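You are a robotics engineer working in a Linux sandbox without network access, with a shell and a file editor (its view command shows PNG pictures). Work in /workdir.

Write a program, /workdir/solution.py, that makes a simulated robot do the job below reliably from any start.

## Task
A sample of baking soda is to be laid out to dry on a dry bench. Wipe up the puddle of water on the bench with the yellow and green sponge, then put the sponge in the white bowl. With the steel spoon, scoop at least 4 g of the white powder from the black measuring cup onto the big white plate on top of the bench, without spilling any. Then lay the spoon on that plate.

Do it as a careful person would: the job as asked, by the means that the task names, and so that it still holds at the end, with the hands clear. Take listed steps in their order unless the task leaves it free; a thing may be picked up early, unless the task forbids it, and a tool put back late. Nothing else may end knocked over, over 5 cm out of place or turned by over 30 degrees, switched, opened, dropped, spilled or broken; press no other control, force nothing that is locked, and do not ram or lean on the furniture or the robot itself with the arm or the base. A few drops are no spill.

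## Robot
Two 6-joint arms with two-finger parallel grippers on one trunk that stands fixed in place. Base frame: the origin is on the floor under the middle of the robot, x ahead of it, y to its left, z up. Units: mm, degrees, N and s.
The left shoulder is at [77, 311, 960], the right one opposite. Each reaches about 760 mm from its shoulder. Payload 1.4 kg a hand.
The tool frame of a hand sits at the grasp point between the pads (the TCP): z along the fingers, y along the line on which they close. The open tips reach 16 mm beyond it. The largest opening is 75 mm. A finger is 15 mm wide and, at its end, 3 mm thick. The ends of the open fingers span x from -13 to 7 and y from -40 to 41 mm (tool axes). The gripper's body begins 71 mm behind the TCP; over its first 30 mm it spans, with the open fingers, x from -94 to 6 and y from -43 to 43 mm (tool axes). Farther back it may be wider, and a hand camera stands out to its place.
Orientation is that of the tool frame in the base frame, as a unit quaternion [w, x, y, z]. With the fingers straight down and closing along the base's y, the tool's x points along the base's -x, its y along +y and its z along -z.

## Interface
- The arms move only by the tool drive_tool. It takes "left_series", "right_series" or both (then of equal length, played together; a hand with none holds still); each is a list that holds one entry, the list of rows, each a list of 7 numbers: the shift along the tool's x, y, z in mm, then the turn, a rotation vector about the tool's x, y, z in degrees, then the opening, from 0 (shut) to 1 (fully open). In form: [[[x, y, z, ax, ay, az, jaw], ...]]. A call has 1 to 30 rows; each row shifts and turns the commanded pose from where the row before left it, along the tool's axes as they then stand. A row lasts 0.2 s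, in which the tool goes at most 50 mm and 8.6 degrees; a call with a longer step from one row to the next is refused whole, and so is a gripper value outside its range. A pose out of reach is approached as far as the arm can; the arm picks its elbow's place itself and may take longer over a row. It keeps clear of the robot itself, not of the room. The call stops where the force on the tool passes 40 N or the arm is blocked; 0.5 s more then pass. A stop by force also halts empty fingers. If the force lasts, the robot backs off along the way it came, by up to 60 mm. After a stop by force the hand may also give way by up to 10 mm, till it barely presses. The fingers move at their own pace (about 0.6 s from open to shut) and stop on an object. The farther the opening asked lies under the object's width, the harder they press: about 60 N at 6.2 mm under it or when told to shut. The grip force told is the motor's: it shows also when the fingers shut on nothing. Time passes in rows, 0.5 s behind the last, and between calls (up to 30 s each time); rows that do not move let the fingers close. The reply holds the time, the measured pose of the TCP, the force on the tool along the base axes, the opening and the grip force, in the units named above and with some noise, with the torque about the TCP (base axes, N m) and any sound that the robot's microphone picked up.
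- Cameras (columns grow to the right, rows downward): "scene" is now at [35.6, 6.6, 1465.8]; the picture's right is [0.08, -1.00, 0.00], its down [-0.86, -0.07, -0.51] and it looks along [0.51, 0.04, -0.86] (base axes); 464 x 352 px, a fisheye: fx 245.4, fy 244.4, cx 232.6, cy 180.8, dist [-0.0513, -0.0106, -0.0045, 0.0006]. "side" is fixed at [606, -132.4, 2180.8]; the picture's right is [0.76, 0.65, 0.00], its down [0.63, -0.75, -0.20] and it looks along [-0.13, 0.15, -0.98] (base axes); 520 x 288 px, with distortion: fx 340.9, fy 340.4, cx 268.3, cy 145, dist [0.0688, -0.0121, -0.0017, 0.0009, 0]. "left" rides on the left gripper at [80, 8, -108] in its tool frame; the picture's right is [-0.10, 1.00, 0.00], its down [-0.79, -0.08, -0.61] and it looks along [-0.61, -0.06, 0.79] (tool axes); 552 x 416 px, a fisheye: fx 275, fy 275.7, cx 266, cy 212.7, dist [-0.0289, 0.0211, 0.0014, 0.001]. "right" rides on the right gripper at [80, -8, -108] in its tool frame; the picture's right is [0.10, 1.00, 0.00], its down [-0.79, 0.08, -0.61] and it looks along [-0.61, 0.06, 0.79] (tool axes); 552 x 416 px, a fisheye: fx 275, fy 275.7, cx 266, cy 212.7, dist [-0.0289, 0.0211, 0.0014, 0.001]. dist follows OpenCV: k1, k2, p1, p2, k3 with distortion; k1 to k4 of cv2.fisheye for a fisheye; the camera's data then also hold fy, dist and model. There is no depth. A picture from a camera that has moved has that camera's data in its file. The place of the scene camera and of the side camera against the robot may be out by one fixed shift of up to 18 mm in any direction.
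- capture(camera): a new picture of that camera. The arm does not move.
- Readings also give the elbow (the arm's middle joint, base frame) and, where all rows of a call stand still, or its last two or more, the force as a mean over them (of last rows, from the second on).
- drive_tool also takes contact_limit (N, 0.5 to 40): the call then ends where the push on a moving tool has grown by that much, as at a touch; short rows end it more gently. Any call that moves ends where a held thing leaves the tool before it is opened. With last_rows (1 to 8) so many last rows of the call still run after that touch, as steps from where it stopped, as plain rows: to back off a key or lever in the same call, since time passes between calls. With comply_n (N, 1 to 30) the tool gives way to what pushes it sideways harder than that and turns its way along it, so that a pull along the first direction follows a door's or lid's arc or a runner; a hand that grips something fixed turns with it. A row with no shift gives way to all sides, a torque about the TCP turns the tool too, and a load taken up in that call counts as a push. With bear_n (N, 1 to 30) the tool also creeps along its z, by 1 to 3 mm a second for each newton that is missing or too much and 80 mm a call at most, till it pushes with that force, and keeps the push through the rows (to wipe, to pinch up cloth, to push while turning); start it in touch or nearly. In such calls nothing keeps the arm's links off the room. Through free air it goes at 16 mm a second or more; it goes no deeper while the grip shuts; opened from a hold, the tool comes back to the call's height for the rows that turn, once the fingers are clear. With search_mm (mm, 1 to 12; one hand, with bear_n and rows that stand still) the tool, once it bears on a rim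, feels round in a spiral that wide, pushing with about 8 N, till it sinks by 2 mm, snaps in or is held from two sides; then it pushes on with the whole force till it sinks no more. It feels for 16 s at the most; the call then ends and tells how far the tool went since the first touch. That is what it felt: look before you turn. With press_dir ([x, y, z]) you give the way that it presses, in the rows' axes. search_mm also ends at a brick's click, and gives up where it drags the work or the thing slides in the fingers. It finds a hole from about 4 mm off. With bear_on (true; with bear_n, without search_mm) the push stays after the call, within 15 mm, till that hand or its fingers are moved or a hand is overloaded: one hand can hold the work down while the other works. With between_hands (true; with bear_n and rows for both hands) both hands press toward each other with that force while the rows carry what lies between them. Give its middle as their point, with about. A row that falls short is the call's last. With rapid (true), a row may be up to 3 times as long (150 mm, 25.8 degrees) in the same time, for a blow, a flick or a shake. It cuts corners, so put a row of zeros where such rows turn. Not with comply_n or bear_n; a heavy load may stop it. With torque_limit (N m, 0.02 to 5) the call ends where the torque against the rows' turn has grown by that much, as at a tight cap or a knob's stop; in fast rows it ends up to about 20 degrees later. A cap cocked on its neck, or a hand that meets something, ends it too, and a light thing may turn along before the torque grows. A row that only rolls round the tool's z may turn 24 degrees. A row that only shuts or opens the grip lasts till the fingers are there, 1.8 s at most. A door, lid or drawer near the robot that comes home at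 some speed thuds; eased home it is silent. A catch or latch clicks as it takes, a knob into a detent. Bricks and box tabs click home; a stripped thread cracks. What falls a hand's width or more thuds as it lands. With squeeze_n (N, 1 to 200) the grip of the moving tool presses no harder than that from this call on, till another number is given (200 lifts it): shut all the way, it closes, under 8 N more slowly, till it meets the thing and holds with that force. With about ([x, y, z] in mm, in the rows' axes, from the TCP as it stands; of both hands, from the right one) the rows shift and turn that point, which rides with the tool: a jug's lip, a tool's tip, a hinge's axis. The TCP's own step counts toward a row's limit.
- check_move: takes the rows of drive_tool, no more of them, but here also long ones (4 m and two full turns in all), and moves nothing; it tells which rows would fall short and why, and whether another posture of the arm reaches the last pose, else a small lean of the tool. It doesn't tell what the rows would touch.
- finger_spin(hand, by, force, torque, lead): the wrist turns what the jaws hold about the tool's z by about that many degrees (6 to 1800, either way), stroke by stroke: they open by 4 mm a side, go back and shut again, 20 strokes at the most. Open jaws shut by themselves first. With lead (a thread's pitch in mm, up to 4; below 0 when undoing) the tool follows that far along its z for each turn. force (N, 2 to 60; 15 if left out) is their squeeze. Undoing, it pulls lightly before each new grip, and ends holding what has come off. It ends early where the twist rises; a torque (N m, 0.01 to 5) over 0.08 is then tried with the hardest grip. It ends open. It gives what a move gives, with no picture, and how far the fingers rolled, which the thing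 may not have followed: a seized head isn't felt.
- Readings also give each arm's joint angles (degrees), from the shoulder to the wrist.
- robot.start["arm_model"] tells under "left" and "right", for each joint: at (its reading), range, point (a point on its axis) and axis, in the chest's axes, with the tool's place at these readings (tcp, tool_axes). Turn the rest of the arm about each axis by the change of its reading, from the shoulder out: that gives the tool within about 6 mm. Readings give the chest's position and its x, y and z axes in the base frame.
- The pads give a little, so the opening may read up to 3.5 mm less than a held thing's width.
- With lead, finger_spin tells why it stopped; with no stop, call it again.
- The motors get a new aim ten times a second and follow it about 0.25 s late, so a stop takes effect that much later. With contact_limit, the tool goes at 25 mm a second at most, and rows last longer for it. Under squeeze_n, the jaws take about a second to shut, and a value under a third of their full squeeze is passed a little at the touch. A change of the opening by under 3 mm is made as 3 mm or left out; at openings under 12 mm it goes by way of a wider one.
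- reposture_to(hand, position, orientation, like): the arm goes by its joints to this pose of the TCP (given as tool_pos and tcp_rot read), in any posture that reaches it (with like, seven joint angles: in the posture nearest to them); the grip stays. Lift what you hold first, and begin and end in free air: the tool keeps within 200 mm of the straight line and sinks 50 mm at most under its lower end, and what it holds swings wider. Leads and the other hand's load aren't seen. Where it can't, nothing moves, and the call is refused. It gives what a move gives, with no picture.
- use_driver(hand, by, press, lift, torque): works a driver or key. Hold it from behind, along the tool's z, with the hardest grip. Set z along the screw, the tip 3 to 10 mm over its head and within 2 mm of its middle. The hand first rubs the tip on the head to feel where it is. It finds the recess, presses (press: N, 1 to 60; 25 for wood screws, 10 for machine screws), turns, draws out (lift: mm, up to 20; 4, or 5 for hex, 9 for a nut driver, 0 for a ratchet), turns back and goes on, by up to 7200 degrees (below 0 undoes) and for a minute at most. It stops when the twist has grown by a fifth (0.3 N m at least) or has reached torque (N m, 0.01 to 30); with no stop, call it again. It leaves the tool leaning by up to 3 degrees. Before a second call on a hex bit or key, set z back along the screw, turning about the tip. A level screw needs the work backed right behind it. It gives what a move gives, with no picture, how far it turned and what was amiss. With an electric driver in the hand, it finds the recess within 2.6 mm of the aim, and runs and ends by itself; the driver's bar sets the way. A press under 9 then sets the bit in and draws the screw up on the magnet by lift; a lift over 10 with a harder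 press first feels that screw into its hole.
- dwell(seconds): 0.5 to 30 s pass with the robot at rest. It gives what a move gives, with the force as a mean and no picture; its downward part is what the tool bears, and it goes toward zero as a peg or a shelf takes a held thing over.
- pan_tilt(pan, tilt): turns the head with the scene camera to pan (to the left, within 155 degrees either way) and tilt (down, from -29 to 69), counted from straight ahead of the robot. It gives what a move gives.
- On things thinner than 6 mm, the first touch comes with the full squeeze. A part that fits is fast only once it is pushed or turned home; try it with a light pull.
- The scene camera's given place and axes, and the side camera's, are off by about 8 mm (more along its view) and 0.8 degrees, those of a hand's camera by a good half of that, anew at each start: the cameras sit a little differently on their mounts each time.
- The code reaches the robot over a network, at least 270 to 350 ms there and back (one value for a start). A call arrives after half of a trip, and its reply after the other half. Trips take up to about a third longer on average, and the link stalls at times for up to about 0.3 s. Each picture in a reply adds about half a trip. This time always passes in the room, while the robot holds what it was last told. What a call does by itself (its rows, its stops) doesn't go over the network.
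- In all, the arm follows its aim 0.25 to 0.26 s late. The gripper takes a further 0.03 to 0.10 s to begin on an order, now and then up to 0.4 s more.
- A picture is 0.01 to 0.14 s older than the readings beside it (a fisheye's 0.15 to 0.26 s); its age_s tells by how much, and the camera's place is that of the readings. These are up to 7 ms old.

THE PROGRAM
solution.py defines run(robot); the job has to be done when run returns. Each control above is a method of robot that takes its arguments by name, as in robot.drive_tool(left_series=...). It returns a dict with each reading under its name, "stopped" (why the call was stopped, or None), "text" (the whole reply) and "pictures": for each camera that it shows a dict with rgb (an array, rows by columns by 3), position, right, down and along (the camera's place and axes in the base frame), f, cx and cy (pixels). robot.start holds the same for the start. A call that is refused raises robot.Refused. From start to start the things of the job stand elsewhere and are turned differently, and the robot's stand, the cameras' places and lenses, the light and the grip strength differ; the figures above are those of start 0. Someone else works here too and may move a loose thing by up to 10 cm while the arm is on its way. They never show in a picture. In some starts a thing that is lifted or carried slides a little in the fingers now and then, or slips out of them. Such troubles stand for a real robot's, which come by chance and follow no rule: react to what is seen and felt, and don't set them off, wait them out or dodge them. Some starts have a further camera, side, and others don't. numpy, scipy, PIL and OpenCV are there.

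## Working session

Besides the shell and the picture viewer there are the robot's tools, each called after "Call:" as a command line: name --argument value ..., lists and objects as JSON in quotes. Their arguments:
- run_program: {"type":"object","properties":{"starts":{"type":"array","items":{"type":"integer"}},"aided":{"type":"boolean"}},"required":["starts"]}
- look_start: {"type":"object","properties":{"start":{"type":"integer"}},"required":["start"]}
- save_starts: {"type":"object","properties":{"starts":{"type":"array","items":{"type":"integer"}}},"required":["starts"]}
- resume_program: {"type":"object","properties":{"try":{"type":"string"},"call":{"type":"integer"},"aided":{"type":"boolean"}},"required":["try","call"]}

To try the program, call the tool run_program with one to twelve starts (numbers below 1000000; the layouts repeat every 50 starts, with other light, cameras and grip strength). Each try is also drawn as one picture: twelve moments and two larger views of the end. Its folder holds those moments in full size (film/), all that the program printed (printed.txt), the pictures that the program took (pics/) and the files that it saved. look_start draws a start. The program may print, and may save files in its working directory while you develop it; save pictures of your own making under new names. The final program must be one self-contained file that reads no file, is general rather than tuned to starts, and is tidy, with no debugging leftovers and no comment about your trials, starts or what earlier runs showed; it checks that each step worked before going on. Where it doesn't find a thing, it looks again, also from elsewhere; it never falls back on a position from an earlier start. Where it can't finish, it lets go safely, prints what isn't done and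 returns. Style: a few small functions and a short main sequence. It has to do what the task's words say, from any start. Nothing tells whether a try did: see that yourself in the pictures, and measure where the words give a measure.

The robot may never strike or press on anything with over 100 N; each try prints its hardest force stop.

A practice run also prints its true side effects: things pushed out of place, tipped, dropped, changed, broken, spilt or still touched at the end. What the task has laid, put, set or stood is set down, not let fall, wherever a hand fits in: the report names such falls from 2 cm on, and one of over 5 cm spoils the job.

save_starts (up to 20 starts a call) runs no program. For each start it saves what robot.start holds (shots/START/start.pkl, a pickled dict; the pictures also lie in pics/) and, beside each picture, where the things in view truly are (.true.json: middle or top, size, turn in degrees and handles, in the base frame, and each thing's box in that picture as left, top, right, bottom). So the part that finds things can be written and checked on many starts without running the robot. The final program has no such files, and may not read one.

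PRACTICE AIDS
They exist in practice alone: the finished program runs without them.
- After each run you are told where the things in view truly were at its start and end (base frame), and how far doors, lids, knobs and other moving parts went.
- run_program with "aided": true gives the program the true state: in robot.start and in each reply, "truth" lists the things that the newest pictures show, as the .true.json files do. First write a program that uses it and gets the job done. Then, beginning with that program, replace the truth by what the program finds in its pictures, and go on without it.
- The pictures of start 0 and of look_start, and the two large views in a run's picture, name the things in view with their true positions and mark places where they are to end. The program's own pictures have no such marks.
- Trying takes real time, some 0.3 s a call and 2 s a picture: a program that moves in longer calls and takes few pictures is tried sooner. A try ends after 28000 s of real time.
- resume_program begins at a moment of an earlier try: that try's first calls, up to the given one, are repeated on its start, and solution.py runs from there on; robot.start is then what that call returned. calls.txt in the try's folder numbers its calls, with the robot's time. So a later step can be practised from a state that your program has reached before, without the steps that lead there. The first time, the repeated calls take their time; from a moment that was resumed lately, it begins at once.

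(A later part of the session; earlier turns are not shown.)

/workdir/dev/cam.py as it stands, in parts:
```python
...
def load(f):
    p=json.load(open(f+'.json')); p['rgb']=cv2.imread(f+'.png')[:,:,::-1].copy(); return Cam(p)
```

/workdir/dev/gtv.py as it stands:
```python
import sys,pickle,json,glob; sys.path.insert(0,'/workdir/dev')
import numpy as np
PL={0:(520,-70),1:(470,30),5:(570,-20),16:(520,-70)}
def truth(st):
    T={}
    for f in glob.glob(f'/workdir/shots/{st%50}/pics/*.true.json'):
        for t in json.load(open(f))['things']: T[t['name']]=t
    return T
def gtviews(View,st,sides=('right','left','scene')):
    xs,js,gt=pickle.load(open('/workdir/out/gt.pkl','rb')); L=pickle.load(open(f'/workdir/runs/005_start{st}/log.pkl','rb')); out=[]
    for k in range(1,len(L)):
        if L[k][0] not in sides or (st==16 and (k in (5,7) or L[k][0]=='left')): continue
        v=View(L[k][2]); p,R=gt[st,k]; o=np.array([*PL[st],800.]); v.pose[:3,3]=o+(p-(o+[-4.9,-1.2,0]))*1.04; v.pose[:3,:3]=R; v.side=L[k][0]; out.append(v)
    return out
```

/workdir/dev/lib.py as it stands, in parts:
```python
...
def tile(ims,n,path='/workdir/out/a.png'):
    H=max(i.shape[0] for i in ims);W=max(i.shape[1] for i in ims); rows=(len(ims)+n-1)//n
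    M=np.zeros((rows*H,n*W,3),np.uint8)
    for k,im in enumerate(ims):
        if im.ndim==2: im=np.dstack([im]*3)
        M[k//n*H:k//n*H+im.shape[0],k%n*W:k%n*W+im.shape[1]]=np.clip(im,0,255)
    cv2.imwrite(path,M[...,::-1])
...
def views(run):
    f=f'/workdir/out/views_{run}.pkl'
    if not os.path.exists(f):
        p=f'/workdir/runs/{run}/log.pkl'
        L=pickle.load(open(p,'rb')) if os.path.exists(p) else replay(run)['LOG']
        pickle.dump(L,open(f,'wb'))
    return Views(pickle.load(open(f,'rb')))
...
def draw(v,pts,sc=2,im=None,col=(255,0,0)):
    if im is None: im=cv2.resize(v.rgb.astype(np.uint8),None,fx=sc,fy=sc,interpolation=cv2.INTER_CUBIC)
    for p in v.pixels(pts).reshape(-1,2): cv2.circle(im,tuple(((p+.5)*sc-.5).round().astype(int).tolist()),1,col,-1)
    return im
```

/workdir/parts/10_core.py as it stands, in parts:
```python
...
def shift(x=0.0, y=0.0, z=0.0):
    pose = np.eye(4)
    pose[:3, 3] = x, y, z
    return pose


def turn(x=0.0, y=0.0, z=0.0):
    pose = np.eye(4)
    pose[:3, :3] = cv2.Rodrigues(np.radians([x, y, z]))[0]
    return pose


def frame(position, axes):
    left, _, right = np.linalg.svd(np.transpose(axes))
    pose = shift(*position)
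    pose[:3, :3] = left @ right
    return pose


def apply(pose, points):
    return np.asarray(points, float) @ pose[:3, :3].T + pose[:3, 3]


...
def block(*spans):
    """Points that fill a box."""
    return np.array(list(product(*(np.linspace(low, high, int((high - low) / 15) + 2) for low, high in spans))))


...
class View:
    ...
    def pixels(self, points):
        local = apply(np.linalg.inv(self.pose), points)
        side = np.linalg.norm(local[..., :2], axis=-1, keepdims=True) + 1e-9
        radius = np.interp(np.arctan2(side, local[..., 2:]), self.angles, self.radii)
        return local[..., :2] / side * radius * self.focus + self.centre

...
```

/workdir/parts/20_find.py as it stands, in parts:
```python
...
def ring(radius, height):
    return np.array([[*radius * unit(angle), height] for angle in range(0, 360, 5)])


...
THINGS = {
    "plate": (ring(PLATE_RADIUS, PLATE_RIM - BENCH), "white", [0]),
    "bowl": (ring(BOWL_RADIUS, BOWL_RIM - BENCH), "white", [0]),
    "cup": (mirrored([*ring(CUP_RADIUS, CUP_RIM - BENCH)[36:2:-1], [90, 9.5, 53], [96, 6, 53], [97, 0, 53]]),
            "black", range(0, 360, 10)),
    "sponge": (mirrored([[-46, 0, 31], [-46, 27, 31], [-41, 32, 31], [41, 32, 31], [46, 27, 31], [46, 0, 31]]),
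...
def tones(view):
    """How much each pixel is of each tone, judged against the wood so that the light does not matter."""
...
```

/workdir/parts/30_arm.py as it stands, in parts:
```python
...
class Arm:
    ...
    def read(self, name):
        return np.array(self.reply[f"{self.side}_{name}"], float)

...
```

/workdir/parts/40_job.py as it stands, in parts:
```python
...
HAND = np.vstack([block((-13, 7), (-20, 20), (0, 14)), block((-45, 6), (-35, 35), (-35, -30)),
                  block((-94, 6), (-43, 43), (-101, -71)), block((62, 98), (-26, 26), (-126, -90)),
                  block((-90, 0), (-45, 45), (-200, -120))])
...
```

```bash
cd /workdir && for f in dev/build.sh dev/dbg.py dev/main.py dev/lib.py dev/sim.py dev/lsheet.py; do echo "=== $f"; cat $f; done
```

```text
=== dev/build.sh
#!/bin/sh
cd /workdir; cat parts/[1-4]*.py dev/dbg.py ${1:-dev/main.py} > solution.py; python -m py_compile solution.py
=== dev/dbg.py


# ---- development only
import pickle as _pk, time as _tm
np.set_printoptions(precision=1, suppress=True, linewidth=170)
LOG=[]
_look=Arm.look
def _look2(self):
    t=_tm.process_time(); v=_look(self)
    LOG.append(dict(side=self.side,rgb=v.rgb.astype(np.uint8),pose=v.pose,tool=self.pose(),seen=v.seen,t=self.reply['time_s'],focus=v.focus,centre=v.centre,radii=v.radii,gap=self.read('finger_gap')))
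    if VLOOK or v.seen is None:
        if v.seen is None: print('  look',len(LOG)-1,self.side,'no seams')
        else:
            g=v.pose[:3,3]-v.seen[:3,3]; print('  look',len(LOG)-1,self.side,'res',np.array([(g[0]+self.errors[7]+PLANK/2)%PLANK-PLANK/2,g[2]]),step_between(v.pose,v.seen)[3:],'err',self.errors,self.tips is not None,round(_tm.process_time()-t,1))
    return v
Arm.look=_look2
VERB=True; VLOOK=False
def dump(): _pk.dump(LOG,open('log.pkl','wb'))
def show(a,msg=''):
    p=a.pose(); print(msg,'t',a.reply['time_s'],'pos',p[:3,3],'lag',a.read_pose()[:3,3]-a.aim[:3,3],step_between(a.aim,a.read_pose())[3:],'F',a.read('force'),'gap',a.read('finger_gap'),a.read('gripper_force'),a.reply['stopped'])
def tru(robot,name):
    for t in (robot.start.get('truth') or []):
        if name in t['name']: return t
def go(a,p,msg='',**k):
    a.follow([p],**k); print(msg,'miss',a.pose()[:3,3]-p[:3,3],step_between(p,a.pose())[3:],a.reply['stopped'] or '')
def ph(p): return np.r_[p[:3,3],heading_of(p[:3,0])] if p is not None else None
import os as _os, json as _js
class Rec:
    """Logs calls; replays the first calls of an earlier try when /workdir/resume.json exists."""
    def __init__(s,robot,old=None,n=0):
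        s.robot=robot; s.Refused=getattr(robot,'Refused',Exception); s.old=[]; s.n=0
        if old is None and _os.path.exists('/workdir/resume.json'):
            old,n=_js.load(open('/workdir/resume.json'))
        if old:
            s.old=_pk.load(open(f'/workdir/runs/{old}/calls.pkl','rb'))[:n+1]
        s.log=[s.old[0] if s.old else ('start',{},s.pack(robot.start))]; s.start=s.unpack(s.log[0][2])
    def pack(s,r):
        r=dict(r); r['pictures']={c:{**p,'rgb':cv2.imencode('.png',p['rgb'])[1]} for c,p in r.get('pictures',{}).items()}; return r
    def unpack(s,r):
        r=dict(r); r['pictures']={c:{**p,'rgb':cv2.imdecode(p['rgb'],1)} for c,p in r['pictures'].items()}; return r
    def __getattr__(s,name):
        def call(**k):
            s.n+=1
            if s.n<len(s.old):
                assert s.old[s.n][0]==name,(s.n,name,s.old[s.n][0]); s.log.append(s.old[s.n]); return s.unpack(s.old[s.n][2])
            if s.robot is None: raise EOFError(f'end of record at call {s.n}')
            r=getattr(s.robot,name)(**k); s.log.append((name,k,s.pack(r))); return r
        return call
    def save(s): _pk.dump(s.log,open('calls.pkl','wb'))
def recorded(f):
    def run(robot):
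        global ROB
        ROB=robot if isinstance(robot,Rec) else Rec(robot)
        try: f(ROB)
        finally:
            if ROB.robot is not None: ROB.save()
    return run
=== dev/main.py
run=recorded(run)
_follow=Arm.follow
def _f(s,poses,speed=34.0):
    import traceback
    try: return _follow(s,poses,speed)
    finally:
        if VERB:
            p=s.pose(); print(f"[{ROB.n}] {s.reply['time_s']:.0f}s",'/'.join(f.name for f in traceback.extract_stack()[:-1] if f.name in dir(Job))[-40:],s.side[0],p[:3,3],'miss',p[:3,3]-poses[-1][:3,3],'F',s.read('force'),'gap',s.read('finger_gap'),s.reply['stopped'] or '')
Arm.follow=_f
_find=find
def find(view,thing,near,reach=140):
    sc,ro=search(view,thing,near[:2,3],reach); p,sh=fit_outline(view,thing,lambda v: ro@shift(v[0],v[1])@turn(z=v[2]),[20,20,20])
    r=_find(view,thing,near,reach); print('   find',thing,'view',len(LOG)-1,ph(p),round(float(sc),2),round(sh,2),'OK' if r is not None else 'NONE'); return r
=== dev/lib.py
import sys,pickle,json,glob,os; sys.path.insert(0,'/workdir/dev')
for f in sorted(glob.glob('/workdir/parts/[0-4]*.py')): exec(compile(open(f).read(),f,'exec'))
from gtv import truth
np.set_printoptions(precision=1,suppress=True,linewidth=170)
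def start(i): return pickle.load(open(f'/workdir/shots/{i}/start.pkl','rb'))
def tile(ims,n,path='/workdir/out/a.png'):
    H=max(i.shape[0] for i in ims);W=max(i.shape[1] for i in ims); rows=(len(ims)+n-1)//n
    M=np.zeros((rows*H,n*W,3),np.uint8)
    for k,im in enumerate(ims):
        if im.ndim==2: im=np.dstack([im]*3)
        M[k//n*H:k//n*H+im.shape[0],k%n*W:k%n*W+im.shape[1]]=np.clip(im,0,255)
    cv2.imwrite(path,M[...,::-1])
def label(im,s):
    im=np.ascontiguousarray(np.clip(im,0,255).astype(np.uint8)); cv2.putText(im,str(s),(4,14),0,0.5,(255,0,0),1); return im
def up(im): return np.ascontiguousarray(im.swapaxes(0,1)[::-1,::-1])   # plan: x up, y left
class Fake:
    def __init__(s,i): s.start=start(i)
def layout(i):
    T=truth(i); o={}
    t=T.get('spoon'); o['spoon']=None if t is None else shift(*t['centre'][:2],800)@turn(z=t['yaw'])@shift(63)
    t=T.get('measuring cup'); o['cup']=None if t is None else shift(*t['centre'][:2],800)@turn(z=t['yaw'])@shift(-29.5)
    for k,n in (('plate','dinner plate'),('bowl','used cereal bowl'),('sponge','sponge')):
        t=T.get(n); o[k]=None if t is None else shift(*t['centre'][:2],800)@turn(z=t.get('yaw',0) or 0)
    return o
def replay(run,quiet=True):
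    """Re-runs a try's own program on its record; gives its namespace (LOG holds the views)."""
    import io,contextlib
    ns={}; exec(compile(open(f'/workdir/runs/{run}/solution.py').read(),f'/workdir/runs/{run}/solution.py','exec'),ns)
    with contextlib.redirect_stdout(io.StringIO() if quiet else sys.stdout):
        try: ns['run'](ns['Rec'](None,run,10**6))
        except Exception as e: print('replay ended:',repr(e),file=sys.stderr)
    return ns
def views(run):
    f=f'/workdir/out/views_{run}.pkl'
    if not os.path.exists(f):
        p=f'/workdir/runs/{run}/log.pkl'
        L=pickle.load(open(p,'rb')) if os.path.exists(p) else replay(run)['LOG']
        pickle.dump(L,open(f,'wb'))
    return Views(pickle.load(open(f,'rb')))
class Views:
    def __init__(s,L): s.L=L
    def __len__(s): return len(s.L)
    def __getitem__(s,k):
        d=s.L[k]
        v=View(dict(rgb=d['rgb'],position=d['pose'][:3,3],right=d['pose'][:3,0],down=d['pose'][:3,1],along=d['pose'][:3,2],f=d['focus'][0],fy=d['focus'][1],cx=d['centre'][0],cy=d['centre'][1],dist=[0,0,0,0]))
        v.radii=d['radii']; v.tool=d['tool']; v.gap=d['gap']; v.side=d['side']; v.t=d['t']; v.seen=d['seen']
        if v.tool is not None: v.hide_fingers(v.tool,v.gap)
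        return v
def draw(v,pts,sc=2,im=None,col=(255,0,0)):
    if im is None: im=cv2.resize(v.rgb.astype(np.uint8),None,fx=sc,fy=sc,interpolation=cv2.INTER_CUBIC)
    for p in v.pixels(pts).reshape(-1,2): cv2.circle(im,tuple(((p+.5)*sc-.5).round().astype(int).tolist()),1,col,-1)
    return im
=== dev/sim.py
exec(open('/workdir/dev/lib.py').read())
import time,io,contextlib,traceback
class Sim:
    def __init__(s,i,o):
        s.start=start(i); s.o=o; s.k={n:Arm(Fake(i),n) for n in ('left','right')}; s.aim={n:a.read_pose() for n,a in s.k.items()}
        s.r=dict(s.start); s.t=0; s.calls=0; s.worst={}; s.job=None; s.short=0; s.phase=''
    def pan_tilt(s,**k): return s.r
    def drive_tool(s,**k):
        side='left' if 'left_series' in k else 'right'; rows=k[side+'_series'][0]; a=s.k[side]; assert 1<=len(rows)<=30; s.calls+=1
        arm=s.job.arms[side=='right']
        for r in rows:
            assert np.linalg.norm(r[:3])<=50 and np.linalg.norm(r[3:6])<=8.6,r
            s.aim[side]=p=s.aim[side]@shift(*r[:3])@turn(*r[3:6]); s.t+=.2
        s.t+=1
        s.r=dict(s.r); s.r['stopped']=None; s.r['time_s']=s.t
        s.r[side+'_finger_gap']=rows[-1][6]*75 or (47 if side=='left' else 8)
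        return s.r
def follow_hook(sim):
    old=Arm.drive
    def drive(arm,aims,**k):
        old(arm,aims,**k)
        sim.r[arm.side+'_tool_pos']=arm.aim[:3,3]; sim.r[arm.side+'_tcp_rot']=np.roll(Rotation.from_matrix(arm.aim[:3,:3]).as_quat(),1)
        j=arm.solve(arm.aim,0)
        if j is None: raise RuntimeError('sim: end pose unreachable')
        sim.r[arm.side+'_joint angles']=np.insert(j,2,0)
        ph=[f.name for f in traceback.extract_stack() if f.name in('pick_up','wipe','put_in_bowl','sight_cup','spoon_powder','lay_spoon','park','locate')][-1]
        J=Job.__new__(Job); J.places=sim.o
        for p in aims:
            pts=apply(p,HAND); c=J.clearance(pts,{'put_in_bowl':'bowl','lay_spoon':'plate'}.get(ph)); c=min(c,pts[:,2].min()-800+10)
            if c<sim.worst.get(ph,99): sim.worst[ph]=c
            if arm.held is not None and ph in('pick_up','sight_cup','locate'):
                pts=apply(p@arm.held,THINGS['spoon'][0] if arm.side=='right' else block((-45,45),(-30,30),(0,30))); c=min(J.clearance(pts),pts[:,2].min()-800+10)
                if c<sim.worst.get('held',99): sim.worst['held']=c
    return old,drive
Arm.FRICTION=np.zeros(6)
class V0:
    tones={'green':0}
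    def sample(s,*a): return np.ones(1)
def trial(i,o,pud):
    global find,find_puddle,spoon_in_hand
    sim=Sim(i,o); old,Arm.drive=follow_hook(sim)
    Arm.look=lambda s: V0()
    find=lambda v,t,n,r=0: o[t]; find_puddle=lambda *a: pud; spoon_in_hand=lambda v,t,h: h
    def survey(job,things,pan=0):
        sim.job=job
        for a in job.arms:
            if a.held is None: job.park(a)
        job.places.update(o); job.places['puddle']=shift(*pud.mean(0))
    Job.survey=survey; Job.is_dry=lambda s,v: True
    t=time.time(); buf=io.StringIO()
    try:
        with contextlib.redirect_stdout(buf): run(sim)
        res='ok'
    except Exception as e: res=repr(e)+' '+str([f.name for f in traceback.extract_tb(e.__traceback__)][2:])
    Arm.drive=old
    msg=[l for l in buf.getvalue().splitlines() if 'not' in l.lower() or 'again' in l]
    return res,msg,{k:round(v) for k,v in sim.worst.items() if v<10},round(sim.t),round(time.time()-t,1)
fp=find_puddle
def puddle(i,o):
    p=fp(View(start(i)['pictures']['scene']),shift(400),450)
    c=p.mean(0) if p is not None and len(p)>500 else np.array([o['plate'][0,3]-140,o['plate'][1,3]+215,800])
    return c+block((-33,33),(-43,43),(0,0))
if __name__=='__main__':
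    for i in eval(sys.argv[1]):
        o=layout(i); pud=puddle(i,o); print(i,pud.mean(0)[:2].round(),*trial(i,o,pud),flush=True)
=== dev/lsheet.py
import sys,cv2,numpy as np,glob,os
# lsheet.py run ncols scale x0 y0 x1 y1 pattern [indices]
run=sys.argv[1];n=int(sys.argv[2]);sc=float(sys.argv[3]);x0,y0,x1,y1=map(int,sys.argv[4:8])
F=sorted(glob.glob(f'/workdir/runs/{run}/pics/*{sys.argv[8]}.png'))
if len(sys.argv)>9: F=eval('F['+sys.argv[9]+']') if ':' in sys.argv[9] else [F[int(i)] for i in sys.argv[9].split(',')]
ims=[]
for f in F:
    im=cv2.imread(f)[y0:y1,x0:x1]; im=cv2.resize(im,None,fx=sc,fy=sc,interpolation=cv2.INTER_CUBIC if sc>1 else cv2.INTER_AREA)
    cv2.putText(im,os.path.basename(f)[:-4],(5,16),0,0.5,(0,0,255),1); ims.append(im)
H=max(i.shape[0] for i in ims);W=max(i.shape[1] for i in ims); rows=(len(ims)+n-1)//n
M=np.zeros((rows*H,n*W,3),np.uint8)
for k,im in enumerate(ims): M[k//n*H:k//n*H+im.shape[0],k%n*W:k%n*W+im.shape[1]]=im
cv2.imwrite(os.environ.get('O','/workdir/out/a.png'),M)
```

```bash
cd /workdir && ls runs && ls runs/*013* runs/*013*/film && cat runs/*013*/printed.txt | cut -c1-200
```

```text
004_start0
005_start0
005_start1
005_start16
005_start5
006_start1
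006_start5
007_start1
007_start5
008_start1
009_start1
010_start1
011_start1
012_start1
013_start0
runs/013_start0:
calls.pkl
calls.txt
film
film.png
pics
printed.txt
solution.py

runs/013_start0/film:
00_0s.png
01_8s.png
02_21s.png
03_26s.png
04_39s.png
05_51s.png
06_62s.png
07_68s.png
08_74s.png
09_80s.png
10_94s.png
11_106s.png
[3] 3s survey/park l [ 248.7  425.6 1000.4] miss [-1.3 -0.1  0.4] F [1.7 1.4 0.7] gap 75.0 
[4] 6s survey/park r [ 248.1 -425.4  998.4] miss [-1.9  0.9 -1.6] F [ 4.5 -1.1  2. ] gap 75.0 
[7] 14s locate/look_at l [ 439.5    0.7 1037.6] miss [ 0.5 -0.9  0.8] F [-3.   3.3 -2.3] gap 75.0 
   find plate view 2 [517.7 -77.9 800.   -0. ] 0.79 0.77 OK
[9] 18s locate/look_at l [592.5 207.8 952.2] miss [-0.9  3.2  2. ] F [-5.9  0.  -1.5] gap 75.0 
   find bowl view 3 [649.2 186.5 800.    0. ] 0.65 0.57 OK
[11] 21s locate/look_at l [394.8 148.4 958. ] miss [-3.1  0.6 -2. ] F [-0.7  1.2 -1.4] gap 75.0 
[13] 24s with_tool/pick_up/locate/look_at l [485.4 250.8 961.3] miss [0.9 1.  0.3] F [-7.6 -0.3 -2.8] gap 75.0 
   find sponge view 5 [488.4 243.4 800.  114.5] 0.85 0.73 OK
[16] 30s with_tool/pick_up/approach l [488.9 243.8 875. ] miss [0.5 0.3 1. ] F [-1.4 -0.8  2.1] gap 75.0 
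   find sponge view 6 [489.3 245.9 800.  114.4] 0.66 0.53 OK
[18] 33s with_tool/pick_up l [488.8 245.7 826.1] miss [-0.5 -0.1  0.1] F [-0.9 -1.1  1.9] gap 75.0 
[21] 41s with_tool/pick_up l [488.8 246.  870.1] miss [-0.5  0.2 -3.9] F [-0.6 -0.2 -1.8] gap 45.6 
[22] 45s with_tool/wipe l [369.5 219.3 845.3] miss [-2.   1.1 -0.7] F [-1.5  2.4  1.9] gap 45.6 
[23] 51s with_tool/wipe l [377.5 211.9 825.1] miss [ 6.1 -6.2  4.1] F [ 4.2 -3.9 -0.7] gap 45.6 
[24] 53s with_tool/wipe l [369.7 220.2 849.8] miss [-1.8  2.  -1.2] F [ 2.7 -1.2 -2.7] gap 45.6 
[25] 56s with_tool/wipe/look_at l [436.6 244.2 889.7] miss [-0.5  1.4 -0.3] F [-9.9  1.5 -1.5] gap 45.6 
dry? 0.020361990950226245 [0.  0.4 1.  1.2]
[27] 60s with_tool/put_in_bowl/approach l [646.9 186.9 920.6] miss [-2.2  0.4 -2.4] F [-10.3   3.   -2.1] gap 45.6 
   find bowl view 8 [750.6 179.3 800.  -12.8] 0.36 0.22 NONE
[29] 62s tool/put_in_bowl/approach/locate/look_at l [618.1 312.3 946.9] miss [ 0.6  2.5 -3.3] F [-1.1  0.2 -1.9] gap 45.6 
   find bowl view 9 [725.5 164.7 800.   -0. ] 0.5 0.52 OK
[31] 64s tool/put_in_bowl/approach/locate/look_at l [673.  292.6 939.2] miss [-0.7 -0.   0.4] F [-6.3  0.3 -1. ] gap 45.6 
   find bowl view 10 [729.3 157.5 800.   -0. ] 0.42 0.39 NONE
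[33] 67s n_bowl/approach/locate/leads/survey/park r [ 249.9 -427.   999.7] miss [-0.1 -0.7 -0.3] F [-2.5  2.9 -1.8] gap 75.0 
[36] 70s tool/put_in_bowl/approach/locate/look_at l [667.2 301.6 934.7] miss [-1.5  0.4 -4.1] F [11.9  0.1  2.2] gap 45.6 
   find bowl view 11 [729.3 159.9 800.    0.1] 0.43 0.36 NONE
[38] 72s n_bowl/approach/locate/leads/survey/park r [ 250.8 -425.8 1000.2] miss [0.8 0.5 0.2] F [ 1.2 -0.1 -0.4] gap 75.0 
[41] 76s tool/put_in_bowl/approach/locate/look_at l [664.5 298.2 936.2] miss [-1.8 -0.3 -2.6] F [9.1 0.4 1.8] gap 45.6 
   find bowl view 12 [727.9 156.6 800.   -0.2] 0.43 0.33 NONE
[43] 80s tool/put_in_bowl/approach/locate/look_at l [371.2 381.9 958.6] miss [ 1.  -0.3 -1.4] F [ 0.7 -0.4 -0.8] gap 45.6 
   find bowl view 13 [280.  211.8 800.    0. ] 0.19 0.0 NONE
[45] 83s tool/put_in_bowl/approach/locate/look_at l [509.5 385.9 962.7] miss [0.9 0.1 2.8] F [-7.4 -1.9 -3. ] gap 45.6 
   find bowl view 14 [585.1 386.7 800.  -26.7] 0.2 0.0 NONE
[47] 86s tool/put_in_bowl/approach/locate/look_at l [423.1 171.1 958.3] miss [-0.3 -0.1 -1.7] F [ 8.3 -1.3  3.1] gap 45.6 
   find bowl view 15 [452.  -19.6 800.   -0.5] 0.48 0.34 NONE
[49] 89s tool/put_in_bowl/approach/locate/look_at l [540.4 208.7 959.9] miss [0.9 1.3 2.2] F [ 5.  -0.7  2.5] gap 45.6 
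   find bowl view 16 [509.6  29.3 800.    0.9] 0.26 0.17 NONE
[51] 94s tool/put_in_bowl/approach/locate/look_at l [310.2 532.7 958.4] miss [-1.   0.2 -1.6] F [4.1 3.4 1.5] gap 45.6 
   find bowl view 17 [206.  505.7 800.    0. ] 0.3 0.0 NONE
[53] 97s tool/put_in_bowl/approach/locate/look_at l [473.7 527.3 959.8] miss [ 0.9  1.1 -0.1] F [-6.2 -4.  -2.6] gap 45.6 
   find bowl view 18 [404.  493.7 800.    0. ] 0.22 0.0 NONE
[55] 102s tool/put_in_bowl/approach/locate/look_at l [416.9  25.7 956.5] miss [-2.3  0.1 -3.4] F [ 8.  -5.4  2.5] gap 45.6 
   find bowl view 19 [228.4   7.4 800.   -0.3] 0.29 0.0 NONE
[57] 105s tool/put_in_bowl/approach/locate/look_at l [548.   66.6 955. ] miss [-0.   2.4  4.8] F [-7.7  3.2 -2.2] gap 45.6 
   find bowl view 20 [488.5 -59.5 800.  -11.5] 0.38 0.25 NONE
Traceback (most recent call last):
  File "solution.py", line 894, in run
    try: f(ROB)
         ~^^^^^
  File "solution.py", line 835, in run
    job.with_tool(left, "sponge", [job.wipe, job.put_in_bowl])
    ~~~~~~~~~~~~~^^^^^^^^^^^^^^^^^^^^^^^^^^^^^^^^^^^^^^^^^^^^^
  File "solution.py", line 818, in with_tool
    steps[0](arm)
    ~~~~~~~~^^^^^
  File "solution.py", line 759, in put_in_bowl
    above, goal = self.approach(arm, "bowl", lambda: self.plan_bowl(arm), slack=10)
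                  ~~~~~~~~~~~~~^^^^^^^^^^^^^^^^^^^^^^^^^^^^^^^^^^^^^^^^^^^^^^^^^^^^
  File "solution.py", line 656, in approach
    self.locate(arm, thing)
    ~~~~~~~~~~~^^^^^^^^^^^^
  File "solution.py", line 648, in locate
    raise Trouble(f"the {thing} is nowhere to be seen")
<run_path>.Trouble: the bowl is nowhere to be seen
```

```bash
cd /workdir && python - <<'E'
import cv2,numpy as np
F=['04_39s','05_51s','06_62s','07_68s']
ims=[cv2.imread(f'runs/013_start0/film/{f}.png') for f in F]
print(ims[0].shape)
M=np.vstack([np.hstack(ims[:2]),np.hstack(ims[2:])])
cv2.imwrite('out/a.png',cv2.resize(M,None,fx=1100/M.shape[1],fy=1100/M.shape[1],interpolation=cv2.INTER_AREA))
E
cat runs/013_start0/calls.txt | sed -n 20,32p | cut -c1-200; O=out/b.png python dev/lsheet.py 013_start0 3 0.66 0 0 552 416 left 3:12
```

```text
(400, 640, 3)
20 38.6 s drive_tool
21 40.9 s drive_tool
22 44.7 s drive_tool
23 51.2 s drive_tool
24 53.0 s drive_tool
25 56.0 s drive_tool
26 56.3 s capture
27 59.5 s drive_tool
28 59.8 s capture
29 62.2 s drive_tool
30 62.5 s capture
31 64.5 s drive_tool
32 64.9 s capture
```

View /workdir/out/a.png

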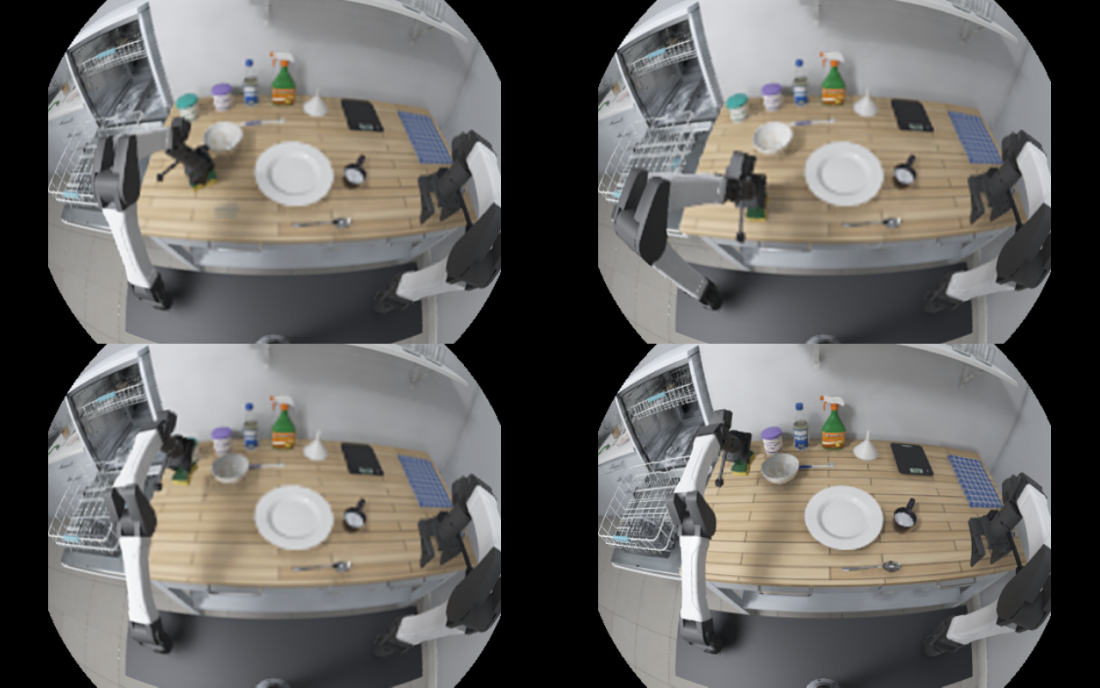

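View /workdir/out/b.png

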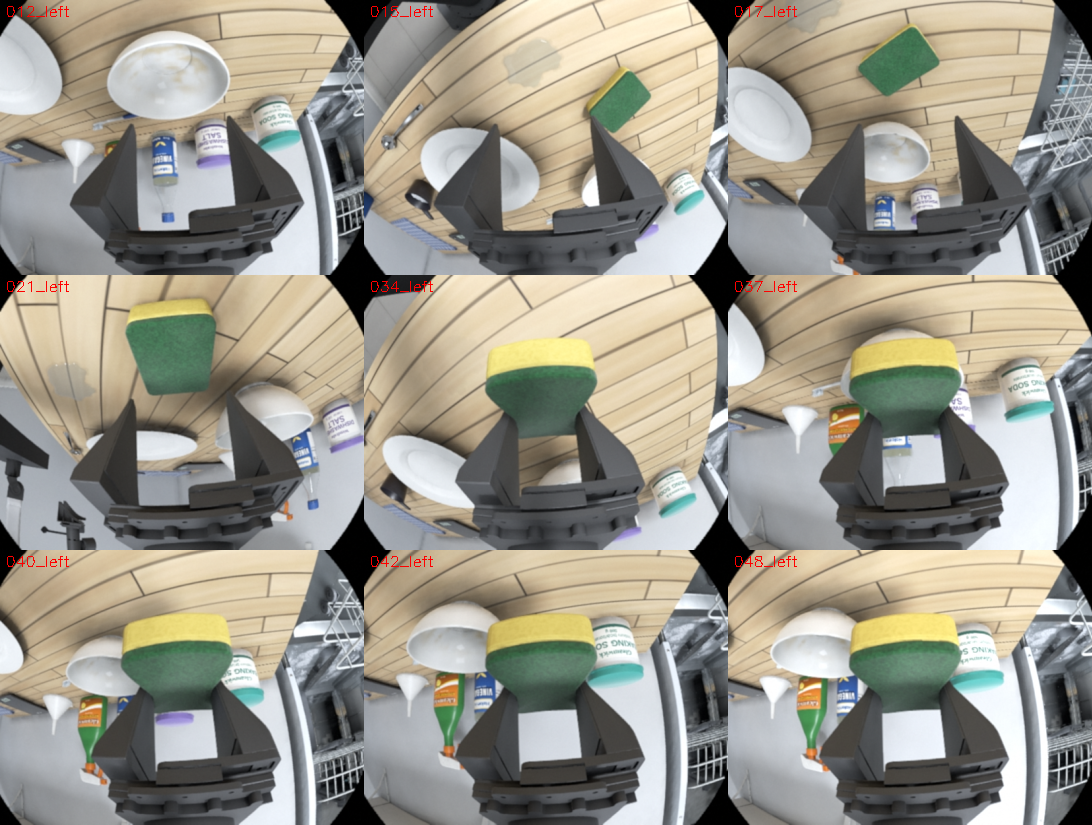

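```bash
cd /workdir && cat > dev/t4.py <<'E'
exec(open('/workdir/dev/lib.py').read())
L=pickle.load(open('runs/013_start0/calls.pkl','rb'))
def pose(r,s='left'): return frame(r[s+'_tool_pos'],Rotation.from_quat(np.roll(r[s+'_tcp_rot'],-1)).as_matrix().T)
V=views('013_start0')
for k in (7,8): print(V.L[k]['tool'][:3,3],V.L[k]['t'])
C=V.L[7]['tool']@np.linalg.inv(pose(L[26][2]))
p=pose(L[26][2])
sp=block((-45,45),(-30,30),(-5,26))
for r in L[27][1]['left_series'][0]:
    p=p@shift(*r[:3])@turn(*r[3:6]); q=C@p
    pts=apply(q,sp); across=np.linalg.norm(pts[:,:2]-[649,187],axis=1)
    h=apply(q,HAND); ah=np.linalg.norm(h[:,:2]-[649,187],axis=1)
    print(q[:3,3],'tilt',round(np.degrees(np.arccos(-q[2,2]))),'sponge',np.hypot(np.maximum(across-74,0),np.maximum(pts[:,2]-867,0)).min().round(1),'hand',np.hypot(np.maximum(ah-74,0),np.maximum(h[:,2]-867,0)).min().round(1))
print(L[27][2]['text'][:900])
E
python dev/t4.py
```

```text
[436.1 244.2 889.8] 56.0
[647.1 187.6 920.1] 59.5replay ended: Trouble('the bowl is nowhere to be seen')
Traceback (most recent call last):
  File "/workdir/dev/t4.py", line 6, in <module>
    C=V.L[7]['tool']@np.linalg.inv(pose(L[26][2]))
                                   ~~~~^^^^^^^^^^
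  File "/workdir/dev/t4.py", line 3, in pose
    def pose(r,s='left'): return frame(r[s+'_tool_pos'],Rotation.from_quat(np.roll(r[s+'_tcp_rot'],-1)).as_matrix().T)
                                       ~^^^^^^^^^^^^^^^
KeyError: 'left_tool_pos'
```

```bash
cd /workdir && sed -i 's/pose(L\[26\]\[2\])/pose(L[25][2])/g' dev/t4.py && python dev/t4.py
```

```text
[436.1 244.2 889.8] 56.0
[647.1 187.6 920.1] 59.5
[439.7 244.  894.7] tilt 0 sponge 95.0 hand 109.4
[461.4 238.5 893.5] tilt 4 sponge 72.1 hand 96.5
[490.8 230.5 893.2] tilt 9 sponge 41.5 hand 75.7
[519.7 223.2 894.3] tilt 14 sponge 16.3 hand 47.2
[548.1 216.9 896.8] tilt 19 sponge 11.9 hand 25.1
[575.5 210.5 900.6] tilt 23 sponge 6.2 hand 17.8
[601.9 204.2 905.9] tilt 28 sponge 0.0 hand 22.2
[627.  198.  912.5] tilt 33 sponge 0.0 hand 29.1
[643.1 194.  917.6] tilt 36 sponge 2.2 hand 34.6
[650.9 192.  920.4] tilt 38 sponge 4.5 hand 37.6
time_s: 59.5
left_tool_pos: [653.7, 189.0, 924.0]
left_tcp_rot: [0.331, 0.108, 0.937, -0.022]
left_force: [-10.3, 3.0, -2.1]
left_wrist_torque: [0.04, 0.01, -0.01]
left_finger_gap: 45.6
left_gripper_force: 6.0
left_joint angles: [10.9, 55.5, 0.0, 41.5, 44.3, 90.4, -2.4]
left_elbow: [293.1, 255.0, 1110.0]
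right_tool_pos: [242.0, -421.4, 998.4]
right_tcp_rot: [-0.01, 0.025, 1.0, 0.007]
right_force: [0.9, -0.3, 0.6]
right_wrist_torque: [-0.01, 0.04, -0.03]
right_finger_gap: 75.0
right_gripper_force: 0.1
right_joint angles: [-28.8, -1.8, 0.0, 102.4, 80.8, 89.8, -25.9]
right_elbow: [70.0, -306.0, 1224.0]
left joints allow a turn about the tool's z of: [110.0, -120.0]
chest position: [0.1, -0.2, 960.0]
chest axes: [[1.0, 0.0, 0.0], [0.0, 1.0, 0.0], [0.0, 0.0, 1.0]]
head pan, tilt: [0.0, 55.0]
```

```bash
cd /workdir && cat > dev/t5.py <<'E'
exec(open('/workdir/dev/lib.py').read())
V=views('013_start0')
ims=[]
for k,c in ((3,(649,187)),(6,(649,187)),(10,(727,163)),(9,(727,163))):
    v=V[k]; P=shift(*c,800)
    im=draw(v,apply(P,ring(74,67)),3)
    for r,z in ((71,50),(63,32),(50,16),(34,4)): im=draw(v,apply(P,ring(r,z)),3,im,(0,0,255))
    m=(v.pixels(apply(P,[0,0,45]))*3).astype(int); x0=np.clip(m[0]-330,0,552*3-660);y0=np.clip(m[1]-260,0,416*3-520)
    ims.append(im[y0:y0+520,x0:x0+660])
tile(ims,2)
E
python dev/t5.py
```

```text
(no output)
```

View /workdir/out/a.png

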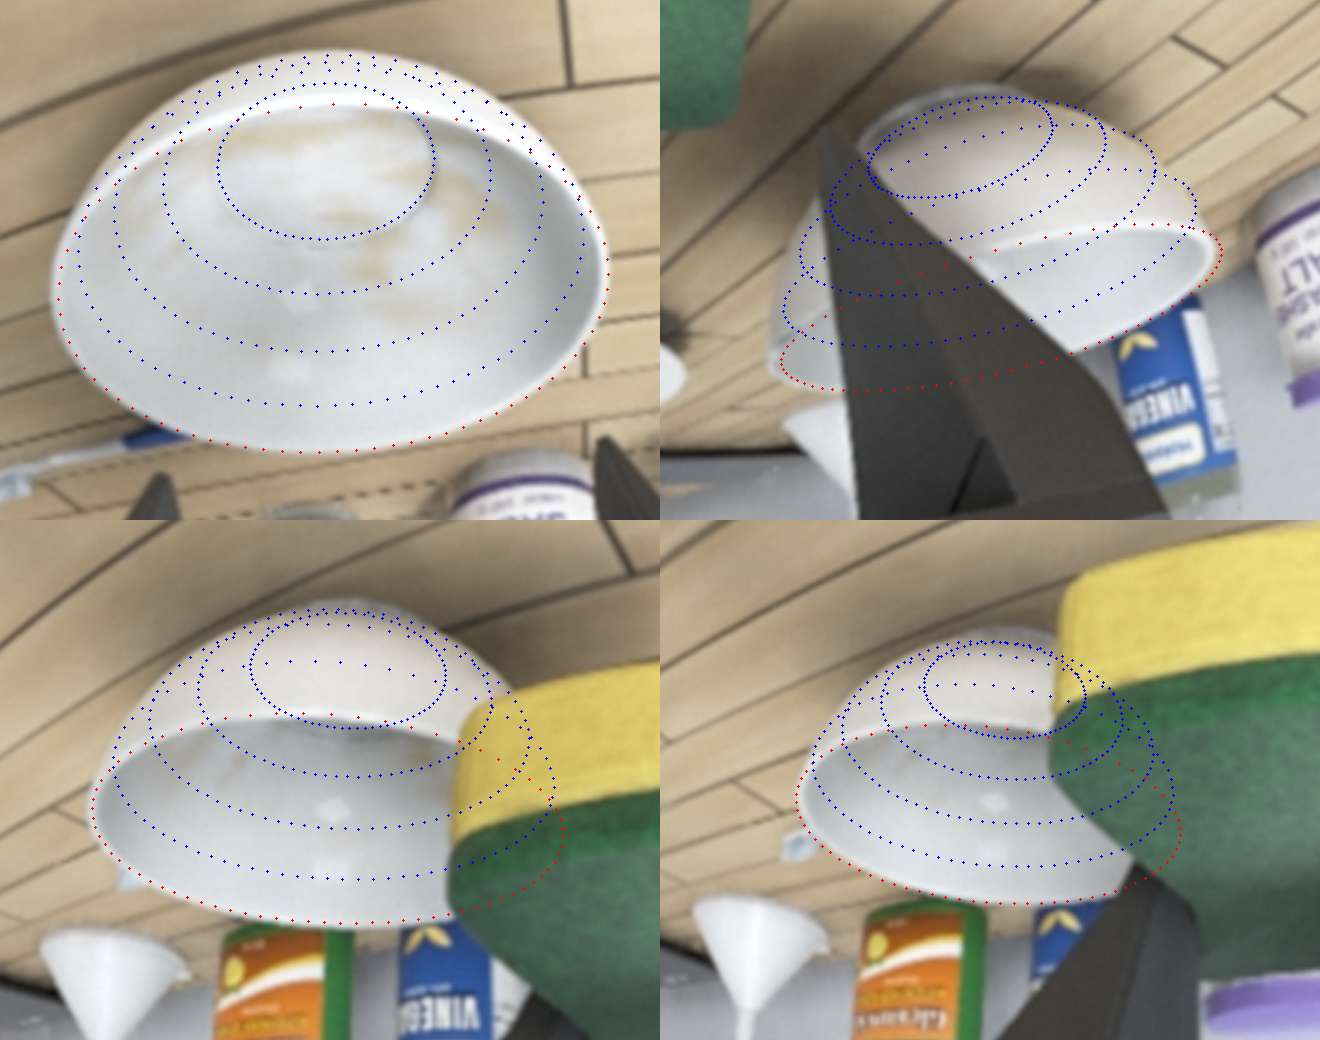

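```bash
cd /workdir && cat > dev/t5.py <<'E'
exec(open('/workdir/dev/lib.py').read())
V=views('013_start0')
ims=[]
for k,c in ((5,(488.4,243.4,114.5)),(6,(489.3,245.9,114.4))):
    v=V[k]; P=shift(*c[:2],800)@turn(z=c[2]); o=THINGS['sponge'][0]
    im=draw(v,apply(P,o),4); im=draw(v,apply(P,o*[1,1,0]),4,im,(0,0,255))
    m=(v.pixels(apply(P,[0,0,25]))*4).astype(int); x0=np.clip(m[0]-330,0,552*4-660);y0=np.clip(m[1]-330,0,416*4-660)
    ims.append(im[y0:y0+660,x0:x0+660])
    t=cv2.resize(np.dstack([v.tones['yellow'],v.tones['green'],0*v.tones['green']])*255,None,fx=4,fy=4).astype(np.uint8)
    t=draw(v,apply(P,o),4,t,(255,255,255)); ims.append(t[y0:y0+660,x0:x0+660])
tile(ims,2)
E
python dev/t5.py
```

```text
(no output)
```

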